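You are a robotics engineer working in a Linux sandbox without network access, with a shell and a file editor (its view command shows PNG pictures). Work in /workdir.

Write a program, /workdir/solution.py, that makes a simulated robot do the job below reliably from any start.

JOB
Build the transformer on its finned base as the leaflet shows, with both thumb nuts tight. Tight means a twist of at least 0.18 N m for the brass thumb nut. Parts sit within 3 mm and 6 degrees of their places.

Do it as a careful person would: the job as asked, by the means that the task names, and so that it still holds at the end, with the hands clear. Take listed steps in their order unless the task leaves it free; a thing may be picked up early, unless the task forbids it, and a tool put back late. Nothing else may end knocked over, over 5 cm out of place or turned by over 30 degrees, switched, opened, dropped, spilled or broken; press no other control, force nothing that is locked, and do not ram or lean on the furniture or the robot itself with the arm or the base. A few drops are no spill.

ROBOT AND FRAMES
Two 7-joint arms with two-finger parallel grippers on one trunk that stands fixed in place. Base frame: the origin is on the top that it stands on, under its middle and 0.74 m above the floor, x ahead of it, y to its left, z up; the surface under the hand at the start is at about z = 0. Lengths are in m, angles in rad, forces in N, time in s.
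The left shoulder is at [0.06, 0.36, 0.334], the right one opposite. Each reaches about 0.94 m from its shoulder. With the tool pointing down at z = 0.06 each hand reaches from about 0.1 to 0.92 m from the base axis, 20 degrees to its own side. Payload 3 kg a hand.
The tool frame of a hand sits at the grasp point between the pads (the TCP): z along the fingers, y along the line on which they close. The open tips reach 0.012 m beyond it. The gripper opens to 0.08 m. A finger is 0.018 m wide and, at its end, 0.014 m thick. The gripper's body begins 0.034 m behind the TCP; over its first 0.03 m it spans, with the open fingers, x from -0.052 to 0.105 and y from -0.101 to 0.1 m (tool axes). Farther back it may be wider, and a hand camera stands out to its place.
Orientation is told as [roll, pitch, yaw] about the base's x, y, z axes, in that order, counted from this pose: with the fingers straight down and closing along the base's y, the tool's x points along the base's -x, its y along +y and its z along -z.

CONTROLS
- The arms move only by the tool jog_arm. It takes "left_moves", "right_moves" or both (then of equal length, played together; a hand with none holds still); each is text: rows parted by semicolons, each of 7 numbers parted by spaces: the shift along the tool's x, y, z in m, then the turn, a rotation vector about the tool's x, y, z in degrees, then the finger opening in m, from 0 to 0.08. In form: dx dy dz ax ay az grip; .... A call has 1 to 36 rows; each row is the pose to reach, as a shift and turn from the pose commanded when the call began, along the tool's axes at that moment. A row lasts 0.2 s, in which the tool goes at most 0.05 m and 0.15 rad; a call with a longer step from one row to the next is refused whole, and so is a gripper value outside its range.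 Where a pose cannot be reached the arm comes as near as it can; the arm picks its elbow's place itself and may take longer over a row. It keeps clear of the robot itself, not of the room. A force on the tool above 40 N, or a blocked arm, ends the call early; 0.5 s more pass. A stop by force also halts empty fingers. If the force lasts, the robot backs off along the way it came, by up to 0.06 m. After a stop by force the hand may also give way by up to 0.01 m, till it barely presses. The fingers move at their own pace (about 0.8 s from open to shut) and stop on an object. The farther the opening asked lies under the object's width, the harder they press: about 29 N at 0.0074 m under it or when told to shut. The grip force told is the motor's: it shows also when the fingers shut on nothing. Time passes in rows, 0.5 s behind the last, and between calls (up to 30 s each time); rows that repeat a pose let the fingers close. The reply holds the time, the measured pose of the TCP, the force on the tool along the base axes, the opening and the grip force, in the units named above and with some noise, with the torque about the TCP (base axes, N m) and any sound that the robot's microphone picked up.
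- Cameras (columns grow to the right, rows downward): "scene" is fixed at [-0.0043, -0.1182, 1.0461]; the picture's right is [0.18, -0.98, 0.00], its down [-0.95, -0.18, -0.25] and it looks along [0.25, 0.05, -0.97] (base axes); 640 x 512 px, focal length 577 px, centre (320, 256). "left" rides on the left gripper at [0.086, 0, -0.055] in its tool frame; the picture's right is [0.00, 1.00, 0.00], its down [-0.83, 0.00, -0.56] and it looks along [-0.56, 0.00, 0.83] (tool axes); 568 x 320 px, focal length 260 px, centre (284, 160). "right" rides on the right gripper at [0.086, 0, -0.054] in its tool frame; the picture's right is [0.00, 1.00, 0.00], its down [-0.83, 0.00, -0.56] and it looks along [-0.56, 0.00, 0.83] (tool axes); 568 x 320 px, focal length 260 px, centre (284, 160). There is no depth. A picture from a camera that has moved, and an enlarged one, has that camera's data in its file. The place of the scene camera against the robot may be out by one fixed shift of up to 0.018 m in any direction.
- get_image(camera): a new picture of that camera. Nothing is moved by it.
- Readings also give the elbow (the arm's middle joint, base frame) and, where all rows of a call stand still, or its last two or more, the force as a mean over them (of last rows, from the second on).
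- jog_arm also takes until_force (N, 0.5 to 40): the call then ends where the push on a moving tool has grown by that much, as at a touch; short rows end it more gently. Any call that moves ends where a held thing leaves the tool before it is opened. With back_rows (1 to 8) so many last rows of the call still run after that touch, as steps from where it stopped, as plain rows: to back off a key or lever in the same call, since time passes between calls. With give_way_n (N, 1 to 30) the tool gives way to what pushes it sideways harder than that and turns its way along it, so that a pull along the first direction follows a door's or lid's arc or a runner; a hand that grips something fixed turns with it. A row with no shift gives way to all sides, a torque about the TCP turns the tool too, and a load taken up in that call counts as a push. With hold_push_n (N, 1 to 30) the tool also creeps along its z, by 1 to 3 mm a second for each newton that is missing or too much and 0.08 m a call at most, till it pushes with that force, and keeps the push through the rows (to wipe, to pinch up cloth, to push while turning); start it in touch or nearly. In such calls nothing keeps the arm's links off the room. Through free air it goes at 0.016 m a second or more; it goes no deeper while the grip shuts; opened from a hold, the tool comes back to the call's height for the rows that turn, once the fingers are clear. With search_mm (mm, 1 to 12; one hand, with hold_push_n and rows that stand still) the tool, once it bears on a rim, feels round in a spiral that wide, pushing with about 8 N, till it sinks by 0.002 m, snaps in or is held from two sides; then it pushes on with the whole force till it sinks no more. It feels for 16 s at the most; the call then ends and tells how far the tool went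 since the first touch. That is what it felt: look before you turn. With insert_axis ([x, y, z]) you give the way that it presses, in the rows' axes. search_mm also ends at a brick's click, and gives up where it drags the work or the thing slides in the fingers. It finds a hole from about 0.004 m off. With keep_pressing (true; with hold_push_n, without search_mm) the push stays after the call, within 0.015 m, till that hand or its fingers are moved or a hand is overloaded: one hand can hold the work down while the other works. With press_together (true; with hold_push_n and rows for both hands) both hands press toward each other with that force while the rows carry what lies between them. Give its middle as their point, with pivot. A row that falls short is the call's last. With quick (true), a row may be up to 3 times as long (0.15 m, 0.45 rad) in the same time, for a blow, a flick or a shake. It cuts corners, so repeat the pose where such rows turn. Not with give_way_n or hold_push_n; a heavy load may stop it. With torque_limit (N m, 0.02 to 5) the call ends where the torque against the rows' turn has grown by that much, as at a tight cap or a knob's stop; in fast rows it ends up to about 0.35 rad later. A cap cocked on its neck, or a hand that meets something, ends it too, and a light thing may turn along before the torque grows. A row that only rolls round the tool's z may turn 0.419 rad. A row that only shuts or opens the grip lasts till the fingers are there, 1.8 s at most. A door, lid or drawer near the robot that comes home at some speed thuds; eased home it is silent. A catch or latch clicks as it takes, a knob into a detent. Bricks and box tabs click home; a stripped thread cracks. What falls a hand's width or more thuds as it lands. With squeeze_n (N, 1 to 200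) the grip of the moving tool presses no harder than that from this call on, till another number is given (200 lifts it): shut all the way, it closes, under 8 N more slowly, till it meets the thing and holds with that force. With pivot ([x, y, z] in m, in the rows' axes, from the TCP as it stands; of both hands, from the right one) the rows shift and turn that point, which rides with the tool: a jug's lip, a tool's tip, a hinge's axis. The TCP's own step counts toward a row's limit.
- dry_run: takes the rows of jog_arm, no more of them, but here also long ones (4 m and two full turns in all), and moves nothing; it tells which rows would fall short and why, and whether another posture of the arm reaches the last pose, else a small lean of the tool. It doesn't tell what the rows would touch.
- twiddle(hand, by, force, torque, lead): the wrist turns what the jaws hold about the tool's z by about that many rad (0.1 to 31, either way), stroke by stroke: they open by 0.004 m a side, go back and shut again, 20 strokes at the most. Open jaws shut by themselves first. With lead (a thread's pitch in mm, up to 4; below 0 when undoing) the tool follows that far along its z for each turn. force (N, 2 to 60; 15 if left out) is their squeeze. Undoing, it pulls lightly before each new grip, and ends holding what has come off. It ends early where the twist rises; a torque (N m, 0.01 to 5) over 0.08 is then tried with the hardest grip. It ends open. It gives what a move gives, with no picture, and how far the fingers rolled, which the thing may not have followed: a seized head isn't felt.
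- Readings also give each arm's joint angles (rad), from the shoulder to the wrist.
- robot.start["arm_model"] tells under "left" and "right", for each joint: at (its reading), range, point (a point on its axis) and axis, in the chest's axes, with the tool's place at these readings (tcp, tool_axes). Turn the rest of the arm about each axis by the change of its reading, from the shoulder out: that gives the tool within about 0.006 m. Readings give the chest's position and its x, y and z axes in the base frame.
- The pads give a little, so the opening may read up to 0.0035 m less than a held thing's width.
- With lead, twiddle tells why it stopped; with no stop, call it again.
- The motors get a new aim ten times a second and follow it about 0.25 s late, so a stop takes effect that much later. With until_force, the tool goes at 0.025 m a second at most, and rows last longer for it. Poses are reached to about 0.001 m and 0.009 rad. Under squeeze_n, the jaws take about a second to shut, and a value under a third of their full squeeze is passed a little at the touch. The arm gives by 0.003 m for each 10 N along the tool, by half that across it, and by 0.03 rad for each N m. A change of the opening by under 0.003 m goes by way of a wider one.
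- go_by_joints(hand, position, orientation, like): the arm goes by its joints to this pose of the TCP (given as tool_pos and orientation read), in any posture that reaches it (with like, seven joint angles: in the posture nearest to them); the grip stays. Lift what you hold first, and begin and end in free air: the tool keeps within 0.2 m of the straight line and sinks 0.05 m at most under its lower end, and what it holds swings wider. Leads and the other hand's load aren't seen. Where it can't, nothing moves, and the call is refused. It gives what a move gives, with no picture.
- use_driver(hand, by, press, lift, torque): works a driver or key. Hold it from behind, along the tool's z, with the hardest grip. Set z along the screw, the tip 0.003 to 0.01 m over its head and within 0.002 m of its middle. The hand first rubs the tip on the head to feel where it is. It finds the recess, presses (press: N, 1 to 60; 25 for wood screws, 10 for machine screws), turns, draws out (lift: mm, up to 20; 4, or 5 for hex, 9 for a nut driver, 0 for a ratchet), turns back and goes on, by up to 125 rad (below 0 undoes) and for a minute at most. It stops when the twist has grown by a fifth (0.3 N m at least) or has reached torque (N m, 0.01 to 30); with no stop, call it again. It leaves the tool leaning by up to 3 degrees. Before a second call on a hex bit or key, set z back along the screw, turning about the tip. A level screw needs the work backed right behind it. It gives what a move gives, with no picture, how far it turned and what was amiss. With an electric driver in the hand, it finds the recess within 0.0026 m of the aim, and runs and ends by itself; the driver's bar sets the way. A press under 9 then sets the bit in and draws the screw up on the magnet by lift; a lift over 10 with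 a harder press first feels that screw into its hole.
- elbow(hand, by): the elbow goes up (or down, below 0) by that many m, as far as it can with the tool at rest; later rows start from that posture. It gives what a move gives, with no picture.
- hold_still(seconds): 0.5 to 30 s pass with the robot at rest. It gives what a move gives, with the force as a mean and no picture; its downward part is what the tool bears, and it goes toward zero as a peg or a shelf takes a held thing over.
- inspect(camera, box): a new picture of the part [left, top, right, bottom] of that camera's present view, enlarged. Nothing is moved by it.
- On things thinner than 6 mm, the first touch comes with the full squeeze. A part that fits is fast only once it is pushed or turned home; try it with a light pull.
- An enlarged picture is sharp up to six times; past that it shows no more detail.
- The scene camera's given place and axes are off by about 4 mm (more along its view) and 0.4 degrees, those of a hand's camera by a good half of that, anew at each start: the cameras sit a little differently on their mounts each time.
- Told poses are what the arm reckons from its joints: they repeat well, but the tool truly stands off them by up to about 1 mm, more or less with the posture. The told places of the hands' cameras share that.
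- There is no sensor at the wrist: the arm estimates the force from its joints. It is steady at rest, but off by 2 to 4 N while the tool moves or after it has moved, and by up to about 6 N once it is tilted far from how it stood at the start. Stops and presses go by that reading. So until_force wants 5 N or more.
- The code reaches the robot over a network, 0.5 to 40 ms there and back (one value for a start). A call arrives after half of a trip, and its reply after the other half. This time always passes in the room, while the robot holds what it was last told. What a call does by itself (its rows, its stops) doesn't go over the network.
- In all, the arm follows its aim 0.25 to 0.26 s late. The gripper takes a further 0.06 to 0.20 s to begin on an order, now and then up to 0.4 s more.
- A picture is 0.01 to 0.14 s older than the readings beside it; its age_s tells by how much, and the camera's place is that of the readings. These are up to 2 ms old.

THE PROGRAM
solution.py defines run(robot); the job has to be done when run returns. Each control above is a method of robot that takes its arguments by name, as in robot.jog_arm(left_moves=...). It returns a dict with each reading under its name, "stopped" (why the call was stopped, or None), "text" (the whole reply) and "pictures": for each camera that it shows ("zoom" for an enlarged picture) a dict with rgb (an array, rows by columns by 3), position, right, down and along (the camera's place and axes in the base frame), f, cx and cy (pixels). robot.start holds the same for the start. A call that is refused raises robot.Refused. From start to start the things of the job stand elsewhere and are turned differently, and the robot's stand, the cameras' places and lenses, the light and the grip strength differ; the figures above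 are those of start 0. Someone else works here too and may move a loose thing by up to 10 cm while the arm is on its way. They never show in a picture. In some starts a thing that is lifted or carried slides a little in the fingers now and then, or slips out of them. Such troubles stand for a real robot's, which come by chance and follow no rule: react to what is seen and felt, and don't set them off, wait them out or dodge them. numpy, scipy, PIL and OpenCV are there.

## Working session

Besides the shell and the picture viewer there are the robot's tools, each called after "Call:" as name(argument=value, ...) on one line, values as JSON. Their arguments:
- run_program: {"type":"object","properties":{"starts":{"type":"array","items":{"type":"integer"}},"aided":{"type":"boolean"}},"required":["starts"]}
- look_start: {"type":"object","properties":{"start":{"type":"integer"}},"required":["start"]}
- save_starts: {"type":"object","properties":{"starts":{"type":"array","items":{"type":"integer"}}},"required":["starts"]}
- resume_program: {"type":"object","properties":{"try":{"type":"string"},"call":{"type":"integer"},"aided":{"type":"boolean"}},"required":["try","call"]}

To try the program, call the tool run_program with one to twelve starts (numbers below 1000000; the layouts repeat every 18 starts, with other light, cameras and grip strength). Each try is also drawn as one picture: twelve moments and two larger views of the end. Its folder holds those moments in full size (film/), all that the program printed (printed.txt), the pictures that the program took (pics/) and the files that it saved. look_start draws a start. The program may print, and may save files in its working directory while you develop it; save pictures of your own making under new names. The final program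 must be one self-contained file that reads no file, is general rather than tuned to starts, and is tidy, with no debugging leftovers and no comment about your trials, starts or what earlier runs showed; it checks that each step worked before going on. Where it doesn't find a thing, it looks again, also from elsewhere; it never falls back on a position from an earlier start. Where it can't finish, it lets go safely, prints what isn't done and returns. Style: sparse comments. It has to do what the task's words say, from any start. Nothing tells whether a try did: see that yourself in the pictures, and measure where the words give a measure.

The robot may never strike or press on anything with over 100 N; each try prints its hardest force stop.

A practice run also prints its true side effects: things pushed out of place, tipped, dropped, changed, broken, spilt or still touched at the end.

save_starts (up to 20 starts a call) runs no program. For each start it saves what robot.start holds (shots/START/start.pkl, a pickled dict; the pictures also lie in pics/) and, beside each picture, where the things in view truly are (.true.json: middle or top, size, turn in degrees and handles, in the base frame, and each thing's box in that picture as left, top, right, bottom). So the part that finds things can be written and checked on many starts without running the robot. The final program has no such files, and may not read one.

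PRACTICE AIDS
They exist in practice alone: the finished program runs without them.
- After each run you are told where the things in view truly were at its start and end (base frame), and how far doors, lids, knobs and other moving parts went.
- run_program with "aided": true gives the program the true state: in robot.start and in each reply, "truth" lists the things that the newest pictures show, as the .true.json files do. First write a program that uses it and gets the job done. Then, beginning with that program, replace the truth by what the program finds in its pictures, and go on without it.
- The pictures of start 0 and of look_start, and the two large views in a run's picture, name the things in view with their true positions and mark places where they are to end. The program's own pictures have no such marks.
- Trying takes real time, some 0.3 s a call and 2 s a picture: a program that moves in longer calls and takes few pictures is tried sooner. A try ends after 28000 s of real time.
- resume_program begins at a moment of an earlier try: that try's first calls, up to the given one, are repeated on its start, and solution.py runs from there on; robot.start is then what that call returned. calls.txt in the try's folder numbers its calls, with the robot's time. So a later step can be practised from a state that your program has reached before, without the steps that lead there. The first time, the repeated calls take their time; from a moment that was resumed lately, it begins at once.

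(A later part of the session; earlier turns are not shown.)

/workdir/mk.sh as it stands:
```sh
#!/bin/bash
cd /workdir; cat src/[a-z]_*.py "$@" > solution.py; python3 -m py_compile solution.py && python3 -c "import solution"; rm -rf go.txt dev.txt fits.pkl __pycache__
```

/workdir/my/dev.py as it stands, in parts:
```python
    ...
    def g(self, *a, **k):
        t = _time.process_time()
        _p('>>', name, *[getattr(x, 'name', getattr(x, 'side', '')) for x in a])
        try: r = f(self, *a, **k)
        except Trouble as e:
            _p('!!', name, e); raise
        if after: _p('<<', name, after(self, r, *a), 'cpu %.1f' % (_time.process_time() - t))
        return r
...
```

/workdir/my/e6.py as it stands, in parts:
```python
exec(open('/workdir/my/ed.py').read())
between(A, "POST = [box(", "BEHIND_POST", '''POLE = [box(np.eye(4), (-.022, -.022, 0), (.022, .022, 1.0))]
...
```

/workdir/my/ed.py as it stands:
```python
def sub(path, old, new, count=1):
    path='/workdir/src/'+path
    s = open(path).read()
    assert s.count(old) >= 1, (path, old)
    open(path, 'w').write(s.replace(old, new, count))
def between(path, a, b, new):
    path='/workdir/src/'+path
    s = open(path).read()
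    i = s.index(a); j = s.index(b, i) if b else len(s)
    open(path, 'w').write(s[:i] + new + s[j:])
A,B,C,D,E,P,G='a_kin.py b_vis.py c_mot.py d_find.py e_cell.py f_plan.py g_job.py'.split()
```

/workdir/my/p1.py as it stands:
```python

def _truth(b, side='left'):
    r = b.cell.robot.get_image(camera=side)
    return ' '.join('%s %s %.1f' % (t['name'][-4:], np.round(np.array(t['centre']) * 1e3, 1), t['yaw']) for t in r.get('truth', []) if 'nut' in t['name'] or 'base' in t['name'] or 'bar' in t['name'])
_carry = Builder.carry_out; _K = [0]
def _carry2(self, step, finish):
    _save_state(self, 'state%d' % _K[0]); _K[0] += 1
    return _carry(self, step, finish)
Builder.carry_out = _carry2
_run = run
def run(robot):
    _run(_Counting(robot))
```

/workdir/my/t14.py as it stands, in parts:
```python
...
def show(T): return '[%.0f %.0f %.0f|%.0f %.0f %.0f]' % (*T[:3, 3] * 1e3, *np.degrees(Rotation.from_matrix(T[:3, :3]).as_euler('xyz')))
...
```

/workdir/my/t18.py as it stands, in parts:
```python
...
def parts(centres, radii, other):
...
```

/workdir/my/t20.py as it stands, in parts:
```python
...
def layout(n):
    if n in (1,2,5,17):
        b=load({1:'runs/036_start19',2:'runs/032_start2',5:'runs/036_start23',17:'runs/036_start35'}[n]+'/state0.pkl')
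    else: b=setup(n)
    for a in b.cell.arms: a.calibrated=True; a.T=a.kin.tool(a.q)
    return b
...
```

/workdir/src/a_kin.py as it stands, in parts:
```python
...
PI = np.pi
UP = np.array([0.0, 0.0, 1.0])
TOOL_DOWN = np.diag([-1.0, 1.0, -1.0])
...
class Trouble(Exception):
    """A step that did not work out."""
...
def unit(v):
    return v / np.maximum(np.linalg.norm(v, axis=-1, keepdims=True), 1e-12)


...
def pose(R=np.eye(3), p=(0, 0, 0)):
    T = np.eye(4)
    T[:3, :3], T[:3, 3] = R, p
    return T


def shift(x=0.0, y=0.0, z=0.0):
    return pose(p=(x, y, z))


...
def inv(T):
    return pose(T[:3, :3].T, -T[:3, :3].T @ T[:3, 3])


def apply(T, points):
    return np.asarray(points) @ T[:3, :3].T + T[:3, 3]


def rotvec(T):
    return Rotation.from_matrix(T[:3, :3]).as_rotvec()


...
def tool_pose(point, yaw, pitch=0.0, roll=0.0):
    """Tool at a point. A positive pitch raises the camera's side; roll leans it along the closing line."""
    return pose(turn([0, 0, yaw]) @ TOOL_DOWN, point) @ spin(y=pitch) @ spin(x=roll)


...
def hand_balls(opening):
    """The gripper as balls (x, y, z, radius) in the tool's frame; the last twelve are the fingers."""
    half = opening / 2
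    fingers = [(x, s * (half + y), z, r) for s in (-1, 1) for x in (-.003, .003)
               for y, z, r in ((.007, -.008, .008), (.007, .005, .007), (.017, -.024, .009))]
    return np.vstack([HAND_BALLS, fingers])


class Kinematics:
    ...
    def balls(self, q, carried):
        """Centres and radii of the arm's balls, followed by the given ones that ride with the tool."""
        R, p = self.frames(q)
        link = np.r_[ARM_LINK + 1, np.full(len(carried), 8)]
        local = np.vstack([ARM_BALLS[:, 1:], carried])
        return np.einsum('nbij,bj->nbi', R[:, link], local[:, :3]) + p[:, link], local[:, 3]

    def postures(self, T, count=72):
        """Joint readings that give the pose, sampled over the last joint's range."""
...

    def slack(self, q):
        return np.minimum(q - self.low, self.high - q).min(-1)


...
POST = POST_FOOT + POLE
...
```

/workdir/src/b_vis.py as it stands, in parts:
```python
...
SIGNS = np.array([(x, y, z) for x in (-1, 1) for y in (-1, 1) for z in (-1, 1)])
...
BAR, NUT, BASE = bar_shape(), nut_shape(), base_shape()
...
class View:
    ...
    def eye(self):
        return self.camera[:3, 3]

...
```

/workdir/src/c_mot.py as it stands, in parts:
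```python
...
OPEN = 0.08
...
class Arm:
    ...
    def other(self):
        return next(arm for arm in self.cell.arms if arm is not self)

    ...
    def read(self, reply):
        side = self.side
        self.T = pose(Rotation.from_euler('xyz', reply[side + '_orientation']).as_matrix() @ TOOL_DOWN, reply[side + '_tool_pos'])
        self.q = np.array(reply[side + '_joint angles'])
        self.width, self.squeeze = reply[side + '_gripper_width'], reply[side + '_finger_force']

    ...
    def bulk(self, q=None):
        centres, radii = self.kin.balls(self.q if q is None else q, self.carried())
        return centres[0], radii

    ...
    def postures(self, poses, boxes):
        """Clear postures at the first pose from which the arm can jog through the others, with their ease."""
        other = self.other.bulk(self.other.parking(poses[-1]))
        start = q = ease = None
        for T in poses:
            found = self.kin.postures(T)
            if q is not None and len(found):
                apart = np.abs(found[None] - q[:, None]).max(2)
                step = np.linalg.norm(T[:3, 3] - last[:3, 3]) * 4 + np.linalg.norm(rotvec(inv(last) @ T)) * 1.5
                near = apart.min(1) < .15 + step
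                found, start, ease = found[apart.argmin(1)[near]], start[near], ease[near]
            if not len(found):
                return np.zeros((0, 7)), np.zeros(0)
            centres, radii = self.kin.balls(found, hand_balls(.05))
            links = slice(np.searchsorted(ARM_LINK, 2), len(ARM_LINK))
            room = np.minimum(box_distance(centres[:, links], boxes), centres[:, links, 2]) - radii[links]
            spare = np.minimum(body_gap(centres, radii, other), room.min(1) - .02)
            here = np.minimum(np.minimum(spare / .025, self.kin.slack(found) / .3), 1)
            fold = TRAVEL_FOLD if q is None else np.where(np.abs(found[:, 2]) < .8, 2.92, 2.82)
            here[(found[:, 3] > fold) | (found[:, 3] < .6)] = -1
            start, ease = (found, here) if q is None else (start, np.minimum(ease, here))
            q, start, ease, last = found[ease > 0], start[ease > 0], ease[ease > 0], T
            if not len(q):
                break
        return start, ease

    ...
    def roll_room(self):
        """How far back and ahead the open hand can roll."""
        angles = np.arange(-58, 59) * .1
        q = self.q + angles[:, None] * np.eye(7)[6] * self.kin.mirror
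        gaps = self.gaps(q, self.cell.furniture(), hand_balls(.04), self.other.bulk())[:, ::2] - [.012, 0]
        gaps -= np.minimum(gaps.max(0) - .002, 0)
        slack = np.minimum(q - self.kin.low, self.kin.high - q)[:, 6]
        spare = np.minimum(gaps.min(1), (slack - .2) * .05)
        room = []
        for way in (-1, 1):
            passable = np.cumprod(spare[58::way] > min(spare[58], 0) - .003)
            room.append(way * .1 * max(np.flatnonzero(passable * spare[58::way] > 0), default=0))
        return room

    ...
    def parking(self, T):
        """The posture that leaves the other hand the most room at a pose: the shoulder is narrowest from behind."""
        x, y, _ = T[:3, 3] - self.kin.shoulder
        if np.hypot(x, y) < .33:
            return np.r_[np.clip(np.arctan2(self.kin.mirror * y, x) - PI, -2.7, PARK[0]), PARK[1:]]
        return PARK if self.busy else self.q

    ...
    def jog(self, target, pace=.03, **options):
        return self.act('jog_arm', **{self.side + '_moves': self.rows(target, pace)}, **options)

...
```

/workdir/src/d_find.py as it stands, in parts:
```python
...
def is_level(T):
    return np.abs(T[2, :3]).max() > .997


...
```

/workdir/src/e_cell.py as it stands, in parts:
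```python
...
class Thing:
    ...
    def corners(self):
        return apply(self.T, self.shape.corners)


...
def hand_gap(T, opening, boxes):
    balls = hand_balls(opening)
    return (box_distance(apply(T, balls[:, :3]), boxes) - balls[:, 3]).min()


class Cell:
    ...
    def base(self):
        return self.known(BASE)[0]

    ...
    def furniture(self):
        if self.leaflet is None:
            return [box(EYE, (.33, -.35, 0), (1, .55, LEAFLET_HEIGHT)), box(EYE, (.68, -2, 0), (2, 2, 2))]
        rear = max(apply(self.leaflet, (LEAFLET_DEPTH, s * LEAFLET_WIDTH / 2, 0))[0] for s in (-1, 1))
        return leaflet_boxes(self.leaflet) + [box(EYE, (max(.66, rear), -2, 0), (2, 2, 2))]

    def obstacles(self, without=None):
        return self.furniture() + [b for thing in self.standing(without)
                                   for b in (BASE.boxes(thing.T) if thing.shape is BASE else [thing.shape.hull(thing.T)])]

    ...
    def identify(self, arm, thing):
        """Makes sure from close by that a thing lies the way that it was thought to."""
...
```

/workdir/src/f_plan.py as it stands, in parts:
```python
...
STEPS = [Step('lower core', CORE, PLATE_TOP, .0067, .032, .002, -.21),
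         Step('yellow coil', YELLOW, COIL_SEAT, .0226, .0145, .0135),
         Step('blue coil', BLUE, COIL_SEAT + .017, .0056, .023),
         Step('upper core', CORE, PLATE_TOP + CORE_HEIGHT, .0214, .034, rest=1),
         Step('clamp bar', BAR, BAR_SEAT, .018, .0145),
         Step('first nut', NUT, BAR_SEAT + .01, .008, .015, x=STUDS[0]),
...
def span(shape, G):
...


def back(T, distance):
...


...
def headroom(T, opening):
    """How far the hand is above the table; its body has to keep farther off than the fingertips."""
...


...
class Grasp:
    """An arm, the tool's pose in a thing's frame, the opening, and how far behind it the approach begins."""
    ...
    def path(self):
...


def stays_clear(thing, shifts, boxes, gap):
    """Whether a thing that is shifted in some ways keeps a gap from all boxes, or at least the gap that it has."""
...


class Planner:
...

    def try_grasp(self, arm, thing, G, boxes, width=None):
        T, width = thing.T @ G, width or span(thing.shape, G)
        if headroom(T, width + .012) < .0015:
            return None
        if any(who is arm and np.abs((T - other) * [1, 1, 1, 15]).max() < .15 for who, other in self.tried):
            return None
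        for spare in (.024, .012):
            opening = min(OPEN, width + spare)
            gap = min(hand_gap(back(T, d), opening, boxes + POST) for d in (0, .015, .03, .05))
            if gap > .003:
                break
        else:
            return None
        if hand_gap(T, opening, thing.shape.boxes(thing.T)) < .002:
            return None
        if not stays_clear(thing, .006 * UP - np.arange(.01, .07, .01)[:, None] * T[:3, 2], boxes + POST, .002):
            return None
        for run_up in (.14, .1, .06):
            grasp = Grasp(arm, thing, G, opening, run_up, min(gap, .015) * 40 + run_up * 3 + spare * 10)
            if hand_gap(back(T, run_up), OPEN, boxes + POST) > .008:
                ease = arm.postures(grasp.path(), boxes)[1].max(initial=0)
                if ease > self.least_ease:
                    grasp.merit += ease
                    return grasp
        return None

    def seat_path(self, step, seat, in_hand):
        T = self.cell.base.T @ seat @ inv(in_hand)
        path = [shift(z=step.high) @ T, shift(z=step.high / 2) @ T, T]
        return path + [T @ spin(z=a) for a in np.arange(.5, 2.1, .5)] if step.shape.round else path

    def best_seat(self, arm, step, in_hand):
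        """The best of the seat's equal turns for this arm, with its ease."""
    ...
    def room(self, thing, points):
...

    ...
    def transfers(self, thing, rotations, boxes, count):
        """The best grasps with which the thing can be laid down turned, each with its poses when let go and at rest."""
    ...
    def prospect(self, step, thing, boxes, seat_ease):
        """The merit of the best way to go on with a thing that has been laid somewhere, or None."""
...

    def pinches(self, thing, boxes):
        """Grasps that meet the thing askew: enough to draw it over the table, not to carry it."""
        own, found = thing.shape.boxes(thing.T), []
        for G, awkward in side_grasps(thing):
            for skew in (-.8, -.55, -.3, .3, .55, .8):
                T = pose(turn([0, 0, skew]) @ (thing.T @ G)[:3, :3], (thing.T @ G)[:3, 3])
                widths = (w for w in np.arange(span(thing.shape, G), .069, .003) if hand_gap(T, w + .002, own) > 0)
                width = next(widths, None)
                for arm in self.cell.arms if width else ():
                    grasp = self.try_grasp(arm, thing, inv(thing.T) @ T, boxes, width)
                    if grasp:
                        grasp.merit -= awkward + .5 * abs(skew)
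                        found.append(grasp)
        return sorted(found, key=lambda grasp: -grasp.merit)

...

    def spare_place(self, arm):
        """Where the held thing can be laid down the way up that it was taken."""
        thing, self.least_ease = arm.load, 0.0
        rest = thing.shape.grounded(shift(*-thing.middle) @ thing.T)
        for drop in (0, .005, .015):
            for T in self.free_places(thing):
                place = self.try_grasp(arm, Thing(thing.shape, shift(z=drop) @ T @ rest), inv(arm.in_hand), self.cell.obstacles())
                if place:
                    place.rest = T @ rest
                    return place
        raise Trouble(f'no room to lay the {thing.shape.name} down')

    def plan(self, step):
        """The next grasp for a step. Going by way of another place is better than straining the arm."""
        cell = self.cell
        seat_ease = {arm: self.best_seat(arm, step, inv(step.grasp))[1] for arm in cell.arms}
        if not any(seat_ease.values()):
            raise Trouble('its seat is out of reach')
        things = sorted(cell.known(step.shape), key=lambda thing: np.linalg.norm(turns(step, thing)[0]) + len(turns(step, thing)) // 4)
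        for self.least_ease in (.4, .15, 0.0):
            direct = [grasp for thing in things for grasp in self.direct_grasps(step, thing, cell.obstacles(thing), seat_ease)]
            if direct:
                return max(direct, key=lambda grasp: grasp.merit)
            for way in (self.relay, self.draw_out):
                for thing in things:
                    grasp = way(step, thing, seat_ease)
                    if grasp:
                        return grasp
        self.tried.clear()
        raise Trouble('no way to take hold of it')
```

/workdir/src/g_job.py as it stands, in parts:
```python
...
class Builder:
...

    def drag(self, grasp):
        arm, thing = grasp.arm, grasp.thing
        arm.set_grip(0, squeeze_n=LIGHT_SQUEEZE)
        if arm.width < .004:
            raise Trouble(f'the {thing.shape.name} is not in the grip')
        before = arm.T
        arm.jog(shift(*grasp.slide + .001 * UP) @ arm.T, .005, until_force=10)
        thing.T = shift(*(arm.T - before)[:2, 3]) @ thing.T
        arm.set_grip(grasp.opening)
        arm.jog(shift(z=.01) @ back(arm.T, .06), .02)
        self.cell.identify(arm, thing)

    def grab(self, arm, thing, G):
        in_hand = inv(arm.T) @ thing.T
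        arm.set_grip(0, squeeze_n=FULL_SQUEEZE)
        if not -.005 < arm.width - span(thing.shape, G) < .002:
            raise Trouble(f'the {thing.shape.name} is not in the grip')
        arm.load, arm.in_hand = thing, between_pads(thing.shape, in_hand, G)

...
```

View /workdir/shots/3/pics/000_scene.png

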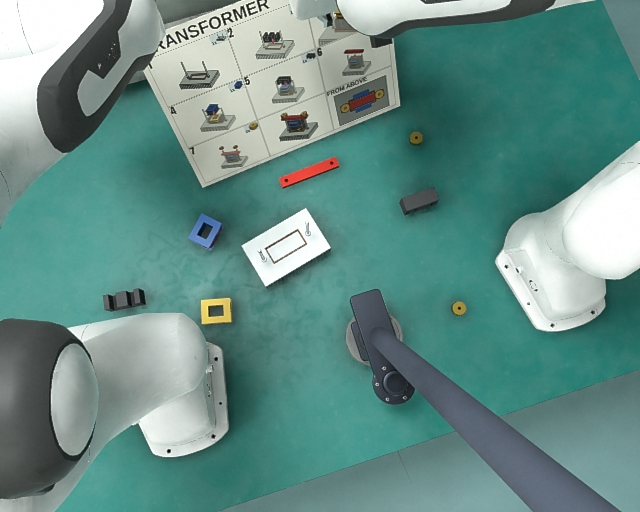

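```bash
cd /workdir && cat > my/e7.py <<'EOF'
exec(open('/workdir/my/ed.py').read())
between(P, "    def try_grasp(", "    def seat_path(", '''    def approach(self, arm, thing, G, opening, boxes):
        """The grasp with its run-up, if the hand can get there and has not failed there already."""
        T = thing.T @ G
        if any(who is arm and np.abs((T - other) * [1, 1, 1, 15]).max() < .15 for who, other in self.tried):
            return None
        gap = min(hand_gap(back(T, d), opening, boxes + POST) for d in (0, .015, .03, .05))
        for run_up in (.14, .1, .06) if gap > .003 else ():
            grasp = Grasp(arm, thing, G, opening, run_up, min(gap, .015) * 40 + run_up * 3)
            if hand_gap(back(T, run_up), OPEN, boxes + POST) > .008:
                ease = arm.postures(grasp.path(), boxes)[1].max(initial=0)
                if ease > self.least_ease:
                    grasp.merit += ease
                    return grasp
        return None

    def try_grasp(self, arm, thing, G, boxes):
        T, width = thing.T @ G, span(thing.shape, G)
        wide, narrow = np.minimum(OPEN, width + np.array([.024, .012]))
        opening = wide if hand_gap(T, wide, boxes + POST) > .005 else narrow
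        lift = .006 * UP - np.arange(.01, .07, .01)[:, None] * T[:3, 2]
        if (headroom(T, narrow) < .0015 or hand_gap(T, opening, thing.shape.boxes(thing.T)) < .002
                or not stays_clear(thing, lift, boxes + POST, .002)):
            return None
        grasp = self.approach(arm, thing, G, opening, boxes)
        if grasp:
            grasp.merit += (opening - width) * 10
        return grasp

''')
between(P, "    def pinches(", "    def spare_place(", '''    def touches(self, thing, boxes):
        """Poses in which the shut fingertips rest on the thing's top, the most upright ones that can be had."""
        top, found = thing.corners[:, 2].max(), []
        faces = [(T, half) for T, half in thing.shape.boxes(thing.T) if is_level(T) and apply(T, SIGNS * half)[:, 2].max() > top - .001]
        points = {tuple(p[:2].round(3)) for T, half in faces for p in apply(T, SIGNS * np.maximum(half - .006, 0))}
        for pitch in (0, -.25, .3, .55, .8):
            for x, y in sorted(points):
                for yaw in np.arange(12) * PI / 6:
                    T = tool_pose((x, y, top + .003), yaw, pitch) @ shift(.009 * np.sign(pitch), 0, -.012)
                    if headroom(T, 0) > .006:
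                        found += filter(None, (self.approach(arm, thing, inv(thing.T) @ T, 0.0, boxes) for arm in self.cell.arms))
            if len(found) > 8:
                break
        return found

    def draw_out(self, step, thing, seat_ease):
        """A touch with a slide that brings a hemmed-in thing to where it can be grasped."""
        boxes = self.cell.obstacles(thing)
        slides = np.array([(d * np.cos(a), d * np.sin(a), 0) for a in np.arange(16) * PI / 8 for d in (.04, .07, .1, .14)])
        ends, shares = thing.middle + slides, np.linspace(.1, 1, 10)[:, None]
        merit = np.minimum(self.room(thing, ends), .06) * 6 - np.linalg.norm(ends - [.32, 0, 0], axis=1) - np.linalg.norm(slides, axis=1) * .5
        slides = [s for s in slides[np.argsort(-merit)] if stays_clear(thing, shares * s, boxes + POST, .012)][:14]
        touches = self.touches(thing, boxes)
        for slide in slides if touches else ():
            there = Thing(thing.shape, shift(*slide) @ thing.T)
            if self.prospect(step, there, boxes, seat_ease) is None and not self.transfers(there, [np.zeros(3)], boxes, 1):
                continue
            # A thing that is pressed near its leading edge would tip.
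            for grasp in sorted(touches, key=lambda g: 25 * apply(thing.T @ g.G, .012 * UP) @ unit(slide) - g.merit):
                grasp.slide, T = slide, thing.T @ grasp.G
                sweep = [shift(*s) @ T for s in shares * slide] + [back(there.T @ grasp.G, d) for d in (.02, .04, .06)]
                if (min(hand_gap(P, 0, boxes + POST) for P in sweep) > .005
                        and grasp.arm.postures(grasp.path() + sweep[-1:], boxes)[1].max(initial=0) > self.least_ease):
                    return grasp
        return None

''')
between(G, "    def drag(", "    def grab(", '''    def drag(self, grasp):
        arm, thing = grasp.arm, grasp.thing
        if not arm.jog(shift(z=-.009) @ arm.T, .001, until_force=5)['stopped']:
            raise Trouble(f'the {thing.shape.name} is not under the fingers')
        before = arm.T
        arm.jog(shift(*grasp.slide - .001 * UP) @ arm.T, .005, until_force=15)
        thing.T = shift(*(arm.T - before)[:2, 3]) @ thing.T
        arm.jog(shift(z=.012) @ arm.T, .004)
        arm.grip = .06
        arm.jog(back(arm.T, .05), .02)
        self.cell.identify(arm, thing)

''')
EOF
python3 my/e7.py && time OMP_NUM_THREADS=1 python3 my/t20.py 3 10 7 5
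```

```text
3: l1.2/1(turn)r3.3/2/1 | r1.5/1(drag [137 236 34|0 -14 150] by [0.1 0.1])r1.8/2([230 355 16|0 -14 167] -> [400 350 16|-0 -14 -13])r3.5/2/1 | r3.5/1/1 | l2.0/2([215 -165 23|0 0 92] -> [200 -100 23|0 0 137])r2.5/2/1 | l1.6/2(drag [328 68 25|0 0 150] by [-0.1 -0.1])r2.5/2/2 | r2.7/2/3 | l2.7/3/2 81s
10: l1.5/2([215 -171 23|0 -26 -173] -> [355 -246 18|0 53 142])r1.5/2([360 -250 17|0 -26 142] -> [323 -252 19|-0 53 -38])l3.3/3/1 | r3.3/2/3 | r2.1/1([240 322 17|0 -14 -171] -> [280 200 17|0 -14 -171])r3.5/1/2 | r1.4/2(drag [90 17 50|0 46 30] by [0.04 0.09])r1.7/2([119 103 22|0 -26 -168] -> [321 -256 18|0 53 -78])r1.2/2([320 -250 17|-0 -26 -78] -> [321 -254 19|0 53 -78])l3.3/2/1 | r2.8/2/3 | r3.4/1/1 | l1.3/3([178 -273 17|0 -26 -140] -> [277 -246 17|0 -26 -50])l3.5/2/1 73s
7: r3.3/3/1 | r3.5/2/1 | l1.3/6(drag [-16 92 44|0 -14 -60] by [-0.05  0.05])l1.1/1([-31 140 17|0 0 -33] -> [293 242 17|0 0 -33])r3.3/2/1 | r2.7/2/2 | l0.4/2([40 -117 14|0 0 103] -> [159 -75 14|0 0 148])r2.7/2/4 | FAIL(first nut: its seat is out of reach) | r3.0/4/4 99s
5: r3.2/2/2 | r3.3/3/2 | r2.8/1/1 | r3.5/1/1 | r3.5/1/1 | r2.3/2~0.25/5 | r2.9/4/2 39s
real	2m53.297s
user	4m47.748s
sys	0m1.741s
```

```bash
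cd /workdir && cat > my/t27.py <<'EOF'
exec(open('my/t21.py').read().rsplit("if __name__",1)[0])
b=layout(7); c=b.cell; c.things=[t for t in c.things if t.shape in (BASE,NUT)]; c.built={s:Thing(s.shape,s.seat) for s in STEPS[:5]}
P=b.planner
boxes=c.furniture()+POST
for step in STEPS[5:]:
  for a in c.arms:
    print(step.name,a.side,P.best_seat(a,step,inv(step.grasp))[1])
    for seat in step.seats:
        T0=c.base.T@seat@step.grasp
        o=''
        for h in (step.high, 0):
            T=shift(z=h)@T0
            q=a.kin.postures(T); q=q[q[:,3]<2.9]
            if not len(q): o+=' none'; continue
            cen,r=a.kin.balls(q,hand_balls(.05)); g=parts(cen,r,a.other.bulk(a.other.parking(T)))
            k=np.minimum(g.min(1),a.kin.slack(q)/12).argmax()
            o+=' %s %s'%(q[k].round(2),g[k])
        print('  ',show(T@pose(TOOL_DOWN)),o)
EOF
OMP_NUM_THREADS=1 python3 my/t27.py
```

```text
first nut left 0
   [148 52 116|0 0 -160]  [-0.63  1.51  1.67  2.84 -1.45  1.54 -0.59] [0.144 0.065 0.164 0.128 0.071 0.206] [-0.62  1.27  1.56  2.84 -1.49  1.28 -0.59] [0.131 0.063 0.163 0.15  0.058 0.219]
   [148 52 116|0 0 -130]  [-0.68  1.2   1.72  2.85 -1.32  1.26 -0.11] [0.16  0.062 0.16  0.151 0.065 0.233] [-0.63  0.93  1.6   2.85 -1.34  0.97 -0.11] [0.149 0.06  0.159 0.172 0.05  0.236]
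   [148 52 116|0 0 -100]  [-0.65  1.42  1.69  2.84 -1.42  1.46  0.45] [0.147 0.064 0.163 0.146 0.037 0.234] [-0.62  1.15  1.57  2.85 -1.44  1.17  0.45] [0.133 0.062 0.162 0.162 0.035 0.236]
   [148 52 116|0 0 -70]  [-0.69  1.16  1.73  2.85 -1.3   1.22  0.93] [0.136 0.061 0.159 0.143 0.024 0.234] [-0.63  0.89  1.61  2.86 -1.32  0.93  0.93] [0.122 0.059 0.158 0.158 0.024 0.236]
   [148 52 116|0 0 -40]  [-0.66  1.34  1.69  2.84 -1.39  1.39  1.49] [0.155 0.063 0.162 0.13  0.047 0.218] [-0.62  1.07  1.58  2.85 -1.41  1.1   1.49] [0.142 0.062 0.161 0.149 0.035 0.23 ]
   [148 52 116|0 0 -10]  [-0.76  0.87  1.81  2.87 -1.14  0.96  1.89] [0.154 0.056 0.152 0.169 0.031 0.2  ] [-0.67  0.63  1.67  2.88 -1.14  0.7   1.89] [0.141 0.053 0.151 0.179 0.031 0.213]
   [148 52 116|0 0 20]  [ 0.26 -0.75  1.27  2.89  1.04  0.86  0.93] [ 0.144 -0.002  0.147  0.161  0.012  0.206] [ 1.92  0.29 -0.74  2.44 -2.74 -0.52 -1.94] [0.131 0.13  0.138 0.16  0.012 0.117]
   [148 52 116|0 0 50]  [-0.65  1.38  1.69  2.84 -1.4   1.42 -3.22] [0.16  0.064 0.162 0.173 0.04  0.218] [-0.62  1.11  1.58  2.85 -1.42  1.14 -3.22] [0.149 0.062 0.161 0.19  0.04  0.228]
   [148 52 116|0 0 80]  [-0.69  1.14  1.73  2.85 -1.29  1.2  -2.74] [0.191 0.061 0.159 0.164 0.037 0.196] [-0.63  0.87  1.61  2.86 -1.3   0.92 -2.74] [0.18  0.059 0.158 0.175 0.035 0.212]
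   [148 52 116|0 0 110]  [-0.66  1.31  1.7   2.85 -1.37  1.36 -2.18] [0.19  0.063 0.161 0.133 0.024 0.204] [-0.63  1.04  1.58  2.85 -1.39  1.07 -2.18] [0.179 0.061 0.161 0.15  0.024 0.219]
   [148 52 116|0 0 140]  [-0.7   1.1   1.74  2.86 -1.27  1.16 -1.7 ] [0.184 0.06  0.158 0.144 0.047 0.218] [-0.64  0.83  1.62  2.86 -1.28  0.88 -1.7 ] [0.174 0.058 0.157 0.16  0.035 0.23 ]
   [148 52 116|0 0 170]  [-0.67  1.26  1.71  2.85 -1.35  1.31 -1.14] [0.154 0.062 0.161 0.155 0.065 0.2  ] [-0.63  0.98  1.59  2.85 -1.36  1.02 -1.14] [0.141 0.06  0.16  0.171 0.049 0.213]
first nut right 0
   [148 52 116|0 0 -160]  [-0.29  1.03  1.59  2.55 -1.24  1.14 -1.3 ] [0.251 0.161 0.158 0.144 0.065 0.126] [-0.21  0.89  1.44  2.55 -1.24  0.95 -1.3 ] [0.228 0.161 0.158 0.155 0.058 0.126]
   [148 52 116|0 0 -130]  [-0.28  1.24  1.6   2.54 -1.35  1.32 -1.78] [0.251 0.161 0.162 0.144 0.065 0.137] [-0.24  1.09  1.47  2.54 -1.36  1.13 -1.78] [0.228 0.161 0.161 0.156 0.05  0.143]
   [148 52 116|0 0 -100]  [-0.3   0.82  1.57  2.56 -1.1   0.97 -2.42] [0.251 0.162 0.153 0.194 0.037 0.125] [-0.22  0.93  1.44  2.55 -1.27  0.99 -2.34] [0.228 0.161 0.159 0.189 0.035 0.126]
   [148 52 116|0 0 -70]  [-0.29  0.95  1.58  2.55 -1.19  1.07 -2.9 ] [0.251 0.162 0.156 0.193 0.024 0.114] [-0.24  1.16  1.48  2.54 -1.39  1.18 -2.82] [0.228 0.161 0.162 0.187 0.024 0.114]
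   [148 52 116|0 0 -40]  [-0.29  1.11  1.59  2.54 -1.28  1.21 -3.38] [0.25  0.161 0.16  0.172 0.047 0.136] [-0.22  0.97  1.45  2.55 -1.29  1.02 -3.38] [0.228 0.161 0.159 0.179 0.035 0.135]
   [148 52 116|0 0 -10]  [-0.34  0.34  1.62  2.63 -0.6   0.62  1.97] [0.239 0.174 0.134 0.167 0.018 0.135] [ 0.02  0.29  1.24  2.63 -0.61  0.49  1.97] [0.23  0.173 0.138 0.171 0.018 0.136]
   [148 52 116|0 0 20]  [-0.28  1.27  1.61  2.54 -1.37  1.35  1.89] [0.25  0.161 0.162 0.131 0.012 0.126] [-0.2   0.8   1.42  2.56 -1.18  0.88  1.81] [0.227 0.161 0.156 0.159 0.012 0.126]
   [148 52 116|0 0 50]  [-0.29  1.09  1.59  2.54 -1.27  1.19  1.33] [0.242 0.161 0.159 0.153 0.04  0.137] [-0.22  0.95  1.45  2.55 -1.28  1.    1.33] [0.228 0.161 0.159 0.164 0.04  0.143]
   [148 52 116|0 0 80]  [-0.29  0.96  1.58  2.55 -1.2   1.08  0.77] [0.229 0.162 0.157 0.169 0.037 0.137] [-0.24  1.19  1.49  2.54 -1.41  1.22  0.85] [0.219 0.161 0.162 0.163 0.035 0.148]
   [148 52 116|0 0 110]  [-0.32  0.45  1.59  2.61 -0.75  0.69 -0.03] [0.246 0.17  0.139 0.191 0.024 0.137] [-0.05  0.38  1.29  2.61 -0.75  0.55 -0.03] [0.23  0.17  0.141 0.196 0.024 0.148]
   [148 52 116|0 0 140]  [-0.29  1.    1.58  2.55 -1.22  1.11 -0.27] [0.25  0.162 0.157 0.175 0.047 0.137] [-0.17  0.66  1.39  2.57 -1.07  0.76 -0.35] [0.227 0.162 0.152 0.181 0.035 0.148]
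   [148 52 116|0 0 170]  [-0.29  1.19  1.6   2.54 -1.32  1.27 -0.75] [0.239 0.161 0.161 0.145 0.065 0.135] [-0.23  1.04  1.46  2.54 -1.33  1.08 -0.75] [0.228 0.161 0.16  0.155 0.049 0.136]
second nut left 0
   [236 84 116|0 0 -160]  [-0.93  1.27  1.7   2.83 -1.36  1.33 -0.91] [0.153 0.069 0.168 0.158 0.148 0.257] [-0.89  1.01  1.58  2.83 -1.38  1.05 -0.91] [0.14  0.068 0.167 0.176 0.126 0.268]
   [236 84 116|0 0 -130]  [-0.97  1.07  1.73  2.84 -1.26  1.14 -0.43] [0.155 0.067 0.164 0.158 0.146 0.286] [-0.89  1.37  1.55  2.82 -1.53  1.37 -0.35] [0.143 0.07  0.17  0.14  0.128 0.286]
   [236 84 116|0 0 -100]  [-0.94  1.22  1.71  2.83 -1.33  1.28  0.13] [0.171 0.069 0.167 0.157 0.123 0.286] [-0.89  0.96  1.58  2.83 -1.35  1.    0.13] [0.158 0.067 0.166 0.177 0.099 0.286]
   [236 84 116|0 0 -70]  [-0.91  1.45  1.68  2.82 -1.43  1.49  0.69] [0.144 0.071 0.17  0.132 0.11  0.28 ] [-0.89  1.2   1.56  2.82 -1.46  1.22  0.69] [0.131 0.07  0.169 0.15  0.083 0.286]
   [236 84 116|0 0 -40]  [-0.95  1.17  1.71  2.83 -1.31  1.24  1.17] [0.147 0.068 0.166 0.138 0.123 0.251] [-0.89  0.91  1.59  2.83 -1.32  0.96  1.17] [0.134 0.066 0.166 0.154 0.098 0.262]
   [236 84 116|0 0 -10]  [-0.92  1.37  1.69  2.82 -1.4   1.42  1.73] [0.175 0.07  0.169 0.135 0.119 0.242] [-0.89  1.11  1.57  2.83 -1.42  1.14  1.73] [0.164 0.069 0.168 0.153 0.096 0.254]
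   [236 84 116|0 0 20]  [ 0.06 -0.56  1.13  2.89  0.84  0.7   0.77] [0.153 0.021 0.144 0.169 0.099 0.257] [-1.01  0.41  1.78  2.89 -0.9   0.52  1.97] [0.14  0.051 0.147 0.187 0.078 0.268]
   [236 84 116|0 0 50]  [ 0.02 -0.61  1.19  2.88  0.91  0.74  1.25] [0.155 0.014 0.148 0.164 0.092 0.248] [-0.89  0.94  1.59  2.83 -1.34  0.98 -3.54] [0.143 0.066 0.166 0.197 0.095 0.262]
   [236 84 116|0 0 80]  [-0.91  1.41  1.68  2.82 -1.42  1.45 -2.98] [0.181 0.071 0.17  0.164 0.123 0.237] [-0.89  1.16  1.56  2.82 -1.44  1.18 -2.98] [0.17  0.069 0.169 0.178 0.099 0.251]
   [236 84 116|0 0 110]  [-0.95  1.15  1.72  2.83 -1.3   1.22 -2.5 ] [0.196 0.068 0.166 0.152 0.11  0.255] [-0.9   0.89  1.59  2.83 -1.31  0.94 -2.5 ] [0.185 0.066 0.165 0.165 0.083 0.269]
   [236 84 116|0 0 140]  [-0.92  1.34  1.69  2.82 -1.38  1.39 -1.94] [0.197 0.07  0.169 0.128 0.123 0.251] [-0.89  1.08  1.57  2.83 -1.4   1.1  -1.94] [0.186 0.068 0.168 0.146 0.098 0.262]
   [236 84 116|0 0 170]  [-0.96  1.11  1.73  2.83 -1.28  1.18 -1.46] [0.175 0.067 0.165 0.149 0.146 0.242] [-0.9   0.85  1.6   2.84 -1.29  0.9  -1.46] [0.164 0.065 0.164 0.164 0.128 0.254]
second nut right 1.0
   [236 84 116|0 0 -160]  [-0.28  0.91  1.47  2.38 -1.14  1.05 -1.54] [0.295 0.206 0.211 0.153 0.116 0.135] [-0.18  0.83  1.32  2.38 -1.14  0.91 -1.54] [0.274 0.205 0.212 0.16  0.116 0.135]
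   [236 84 116|0 0 -130]  [-0.29  1.06  1.51  2.37 -1.24  1.18 -2.02] [0.294 0.205 0.214 0.163 0.122 0.138] [-0.22  0.97  1.37  2.37 -1.24  1.03 -2.02] [0.274 0.205 0.215 0.171 0.122 0.137]
   [236 84 116|0 0 -100]  [-0.28  0.94  1.48  2.37 -1.16  1.08 -2.58] [0.295 0.206 0.211 0.192 0.118 0.144] [-0.19  0.86  1.33  2.38 -1.16  0.93 -2.58] [0.274 0.205 0.213 0.199 0.099 0.152]
   [236 84 116|0 0 -70]  [-0.29  1.1   1.52  2.36 -1.26  1.21 -3.06] [0.293 0.205 0.214 0.186 0.11  0.123] [-0.23  1.01  1.38  2.37 -1.26  1.06 -3.06] [0.275 0.205 0.215 0.194 0.083 0.124]
   [236 84 116|0 0 -40]  [ 2.1   0.16 -0.89  2.47  0.23  0.58  1.73] [0.298 0.169 0.255 0.171 0.032 0.127] [ 1.71  0.22 -0.49  2.47  0.23  0.48  1.73] [0.29  0.186 0.254 0.173 0.037 0.126]
   [236 84 116|0 0 -10]  [ 0.44  0.14  0.74  2.47 -0.17  0.58  1.49] [0.295 0.214 0.211 0.176 0.058 0.144] [ 0.8   0.21  0.38  2.47 -0.17  0.48  1.49] [0.287 0.208 0.234 0.178 0.058 0.155]
   [236 84 116|0 0 20]  [-0.21  0.54  1.36  2.42 -0.81  0.78  1.41] [0.298 0.208 0.2   0.171 0.096 0.135] [-0.01  0.51  1.13  2.42 -0.81  0.66  1.41] [0.277 0.207 0.206 0.175 0.078 0.135]
   [236 84 116|0 0 50]  [-0.28  0.96  1.48  2.37 -1.17  1.09  1.09] [0.289 0.206 0.212 0.17  0.118 0.138] [-0.2   0.87  1.34  2.38 -1.17  0.94  1.09] [0.274 0.205 0.213 0.176 0.095 0.137]
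   [236 84 116|0 0 80]  [-0.27  0.86  1.46  2.38 -1.1   1.01  0.53] [0.285 0.207 0.209 0.168 0.114 0.144] [-0.23  1.03  1.39  2.37 -1.28  1.07  0.61] [0.275 0.205 0.215 0.165 0.099 0.155]
   [236 84 116|0 0 110]  [-0.29  0.99  1.49  2.37 -1.19  1.12  0.05] [0.295 0.206 0.212 0.164 0.11  0.144] [-0.2   0.9   1.35  2.37 -1.19  0.97  0.05] [0.274 0.205 0.214 0.174 0.083 0.155]
   [236 84 116|0 0 140]  [-0.28  0.89  1.47  2.38 -1.12  1.03 -0.51] [0.295 0.206 0.21  0.166 0.115 0.144] [-0.24  1.07  1.41  2.36 -1.31  1.11 -0.43] [0.275 0.204 0.216 0.166 0.098 0.155]
   [236 84 116|0 0 170]  [-0.29  1.03  1.5   2.37 -1.21  1.15 -0.98] [0.295 0.206 0.213 0.146 0.12  0.144] [-0.21  0.93  1.36  2.37 -1.21  1.   -0.98] [0.274 0.205 0.214 0.154 0.12  0.155]
```

```bash
cd /workdir && cat > my/t27.py <<'EOF'
exec(open('my/t21.py').read().rsplit("if __name__",1)[0])
b=layout(7); c=b.cell; c.things=[t for t in c.things if t.shape in (BASE,NUT)]; c.built={s:Thing(s.shape,s.seat) for s in STEPS[:5]}
P=b.planner
boxes=c.furniture()+POST; step=STEPS[5]; a=c.arms[1]
for seat in step.seats:
    path=P.seat_path(step,seat,inv(step.grasp))
    print(show(path[0]@pose(TOOL_DOWN)),[round(hand_gap(T,.06,boxes),3) for T in path],[round(a.postures(path[:k],boxes)[1].max(initial=0),2) for k in range(1,8)])
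print(step.high)
EOF
OMP_NUM_THREADS=1 python3 my/t27.py
```

```text
[148 52 154|0 0 -160] [np.float64(0.075), np.float64(0.075), np.float64(0.062), np.float64(0.053), np.float64(0.037), np.float64(0.029), np.float64(0.034)] [np.float64(1.0), np.float64(1.0), np.float64(1.0), np.float64(1.0), np.float64(0.23), np.float64(0.0), np.float64(0.0)]
[148 52 154|0 0 -130] [np.float64(0.069), np.float64(0.059), np.float64(0.053), np.float64(0.062), np.float64(0.054), np.float64(0.038), np.float64(0.029)] [np.float64(1.0), np.float64(1.0), np.float64(1.0), np.float64(1.0), np.float64(0.82), np.float64(0.0), np.float64(0.0)]
[148 52 154|0 0 -100] [np.float64(0.041), np.float64(0.041), np.float64(0.036), np.float64(0.053), np.float64(0.062), np.float64(0.055), np.float64(0.038)] [np.float64(1.0), np.float64(1.0), np.float64(1.0), np.float64(1.0), np.float64(0.66), np.float64(0.0), np.float64(0.0)]
[148 52 154|0 0 -70] [np.float64(0.028), np.float64(0.028), np.float64(0.028), np.float64(0.035), np.float64(0.052), np.float64(0.062), np.float64(0.056)] [np.float64(0.95), np.float64(0.95), np.float64(0.95), np.float64(0.95), np.float64(0.87), np.float64(0.0), np.float64(0.0)]
[148 52 154|0 0 -40] [np.float64(0.051), np.float64(0.043), np.float64(0.036), np.float64(0.028), np.float64(0.035), np.float64(0.051), np.float64(0.062)] [np.float64(0.9), np.float64(0.9), np.float64(0.9), np.float64(0.9), np.float64(0.71), np.float64(0.0), np.float64(0.0)]
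[148 52 154|0 0 -10] [np.float64(0.035), np.float64(0.035), np.float64(0.035), np.float64(0.036), np.float64(0.029), np.float64(0.034), np.float64(0.05)] [np.float64(0.1), np.float64(0.1), np.float64(0.1), np.float64(0.0), np.float64(0.0), np.float64(0.0), np.float64(0.0)]
[148 52 154|0 0 20] [np.float64(0.016), np.float64(0.016), np.float64(0.016), np.float64(0.033), np.float64(0.037), np.float64(0.029), np.float64(0.034)] [np.float64(0.5), np.float64(0.5), np.float64(0.5), np.float64(0.18), np.float64(0.0), np.float64(0.0), np.float64(0.0)]
[148 52 154|0 0 50] [np.float64(0.044), np.float64(0.044), np.float64(0.044), np.float64(0.017), np.float64(0.031), np.float64(0.038), np.float64(0.029)] [np.float64(1.0), np.float64(1.0), np.float64(1.0), np.float64(0.53), np.float64(0.1), np.float64(0.0), np.float64(0.0)]
[148 52 154|0 0 80] [np.float64(0.041), np.float64(0.041), np.float64(0.036), np.float64(0.045), np.float64(0.018), np.float64(0.029), np.float64(0.038)] [np.float64(1.0), np.float64(1.0), np.float64(1.0), np.float64(1.0), np.float64(0.56), np.float64(0.03), np.float64(0.0)]
[148 52 154|0 0 110] [np.float64(0.028), np.float64(0.028), np.float64(0.028), np.float64(0.035), np.float64(0.047), np.float64(0.019), np.float64(0.028)] [np.float64(0.95), np.float64(0.95), np.float64(0.95), np.float64(0.95), np.float64(0.73), np.float64(0.0), np.float64(0.0)]
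[148 52 154|0 0 140] [np.float64(0.051), np.float64(0.043), np.float64(0.036), np.float64(0.028), np.float64(0.035), np.float64(0.049), np.float64(0.02)] [np.float64(1.0), np.float64(1.0), np.float64(1.0), np.float64(0.98), np.float64(0.98), np.float64(0.84), np.float64(0.0)]
[148 52 154|0 0 170] [np.float64(0.068), np.float64(0.058), np.float64(0.052), np.float64(0.036), np.float64(0.029), np.float64(0.034), np.float64(0.05)] [np.float64(1.0), np.float64(1.0), np.float64(1.0), np.float64(1.0), np.float64(0.78), np.float64(0.0), np.float64(0.0)]
0.03800000000000002
```

```bash
cd /workdir && cat > my/e8.py <<'EOF'
exec(open('/workdir/my/ed.py').read())
sub(C, """                apart = np.abs(found[None] - q[:, None]).max(2)
                step = np.linalg.norm(T[:3, 3] - last[:3, 3]) * 4 + np.linalg.norm(rotvec(inv(last) @ T)) * 1.5
                near = apart.min(1) < .15 + step
""", """                *tilt, roll = rotvec(inv(last) @ T)
                apart = np.abs(found[None] - self.kin.rolled(q, roll)[:, None]).max(2)
                near = apart.min(1) < .15 + 4 * np.linalg.norm(T[:3, 3] - last[:3, 3]) + 1.5 * np.linalg.norm(tilt) + .3 * abs(roll)
""")
sub(C, """        angles = np.arange(-58, 59) * .1
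        q = self.q + angles[:, None] * np.eye(7)[6] * self.kin.mirror
""", """        q = self.kin.rolled(self.q, np.arange(-58, 59)[:, None] * .1)
""")
sub(A, "    def slack(self, q):", """    def rolled(self, q, angle):
        return q + angle * self.mirror * np.eye(7)[6]

    def slack(self, q):""")
sub(P, "            for way in (self.relay, self.draw_out):\n", "            for way in (self.relay, self.draw_out)[:1 + (self.least_ease < .3)]:\n")
EOF
python3 my/e8.py && OMP_NUM_THREADS=1 python3 my/t27.py | sed 's/np.float64//g' && time OMP_NUM_THREADS=1 python3 my/t20.py 3 10 7 5
```

```text
[148 52 154|0 0 -160] [(0.075), (0.075), (0.062), (0.053), (0.037), (0.029), (0.034)] [(1.0), (1.0), (1.0), (1.0), (1.0), (1.0), (1.0)]
[148 52 154|0 0 -130] [(0.069), (0.059), (0.053), (0.062), (0.054), (0.038), (0.029)] [(1.0), (1.0), (1.0), (1.0), (1.0), (1.0), (1.0)]
[148 52 154|0 0 -100] [(0.041), (0.041), (0.036), (0.053), (0.062), (0.055), (0.038)] [(1.0), (1.0), (1.0), (1.0), (1.0), (1.0), (1.0)]
[148 52 154|0 0 -70] [(0.028), (0.028), (0.028), (0.035), (0.052), (0.062), (0.056)] [(0.95), (0.95), (0.95), (0.95), (0.95), (0.95), (0.95)]
[148 52 154|0 0 -40] [(0.051), (0.043), (0.036), (0.028), (0.035), (0.051), (0.062)] [(0.9), (0.9), (0.9), (0.9), (0.9), (0.9), (0.9)]
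[148 52 154|0 0 -10] [(0.035), (0.035), (0.035), (0.036), (0.029), (0.034), (0.05)] [(0.1), (0.1), (0.1), (0.0), (0.0), (0.0), (0.0)]
[148 52 154|0 0 20] [(0.016), (0.016), (0.016), (0.033), (0.037), (0.029), (0.034)] [(0.5), (0.5), (0.5), (0.1), (0.0), (0.0), (0.0)]
[148 52 154|0 0 50] [(0.044), (0.044), (0.044), (0.017), (0.031), (0.038), (0.029)] [(1.0), (1.0), (1.0), (0.53), (0.1), (0.0), (0.0)]
[148 52 154|0 0 80] [(0.041), (0.041), (0.036), (0.045), (0.018), (0.029), (0.038)] [(1.0), (1.0), (1.0), (1.0), (0.56), (0.1), (0.0)]
[148 52 154|0 0 110] [(0.028), (0.028), (0.028), (0.035), (0.047), (0.019), (0.028)] [(0.95), (0.95), (0.95), (0.95), (0.95), (0.59), (0.17)]
[148 52 154|0 0 140] [(0.051), (0.043), (0.036), (0.028), (0.035), (0.049), (0.02)] [(1.0), (1.0), (1.0), (0.98), (0.98), (0.98), (0.63)]
[148 52 154|0 0 170] [(0.068), (0.058), (0.052), (0.036), (0.029), (0.034), (0.05)] [(1.0), (1.0), (1.0), (1.0), (1.0), (1.0), (1.0)]
0.03800000000000002
3: l1.2/1(turn)r3.3/2/1 | r1.5!0.15/1(drag [137 236 34|0 -14 150] by [0.1 0.1])r1.8/2([230 355 16|0 -14 167] -> [400 350 16|-0 -14 -13])r3.5/2/1 | r3.5/1/1 | l2.0/2([215 -165 23|0 0 92] -> [200 -100 23|0 0 137])r2.5/2/1 | l1.6!0.15/2(drag [328 68 25|0 0 150] by [-0.1 -0.1])r2.5/2/2 | r2.8/2/2 | l2.7/3/2 75s
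10: l1.5/2([215 -171 23|0 -26 -173] -> [355 -246 18|0 53 142])r1.5/2([360 -250 17|0 -26 142] -> [323 -252 19|-0 53 -38])l3.3/3/1 | r3.3/2/3 | r2.1/1([240 322 17|0 -14 -171] -> [280 200 17|0 -14 -171])r3.5/1/2 | r1.4!0.15/2(drag [90 17 50|0 46 30] by [0.04 0.09])r1.7/2([119 103 22|0 -26 -168] -> [321 -256 18|0 53 -78])r1.2/2([320 -250 17|-0 -26 -78] -> [321 -254 19|0 53 -78])l3.3/2/1 | r2.8/2/3 | r3.5/1/1 | l1.3/3([178 -273 17|0 -26 -140] -> [277 -246 17|0 -26 -50])l3.5/2/1 77s
7: r3.3/3/1 | r3.5/2/1 | l0.6!0.15/3([-7 107 17|0 43 147] -> [283 285 17|0 43 -78])r3.3/2/1 | r2.7/2/2 | l0.4/2([40 -117 14|0 0 103] -> [159 -75 14|0 0 148])r2.7/2/3 | r3.0/3/3 | r1.6/3([425 -212 17|0 -26 53] -> [400 -300 17|0 -26 98])r3.4/2/2 87s
5: r3.2/2/2 | r3.3/3/2 | r2.8/1/1 | r3.5/1/1 | r3.5/1/1 | r3.1/2/2 | r2.9/2/2 13s
real	2m42.755s
user	4m8.270s
sys	0m0.918s
```

```bash
cd /workdir && cat > my/e9.py <<'EOF'
exec(open('/workdir/my/ed.py').read())
sub(P, "for p in apply(T, SIGNS * np.maximum(half - .006, 0))}", "for p in apply(T, SIGNS * np.clip(half - .006, 0, .022))}")
EOF
python3 my/e9.py && ./mk.sh my/dev.py my/p1.py
```

```text
(no output)
```

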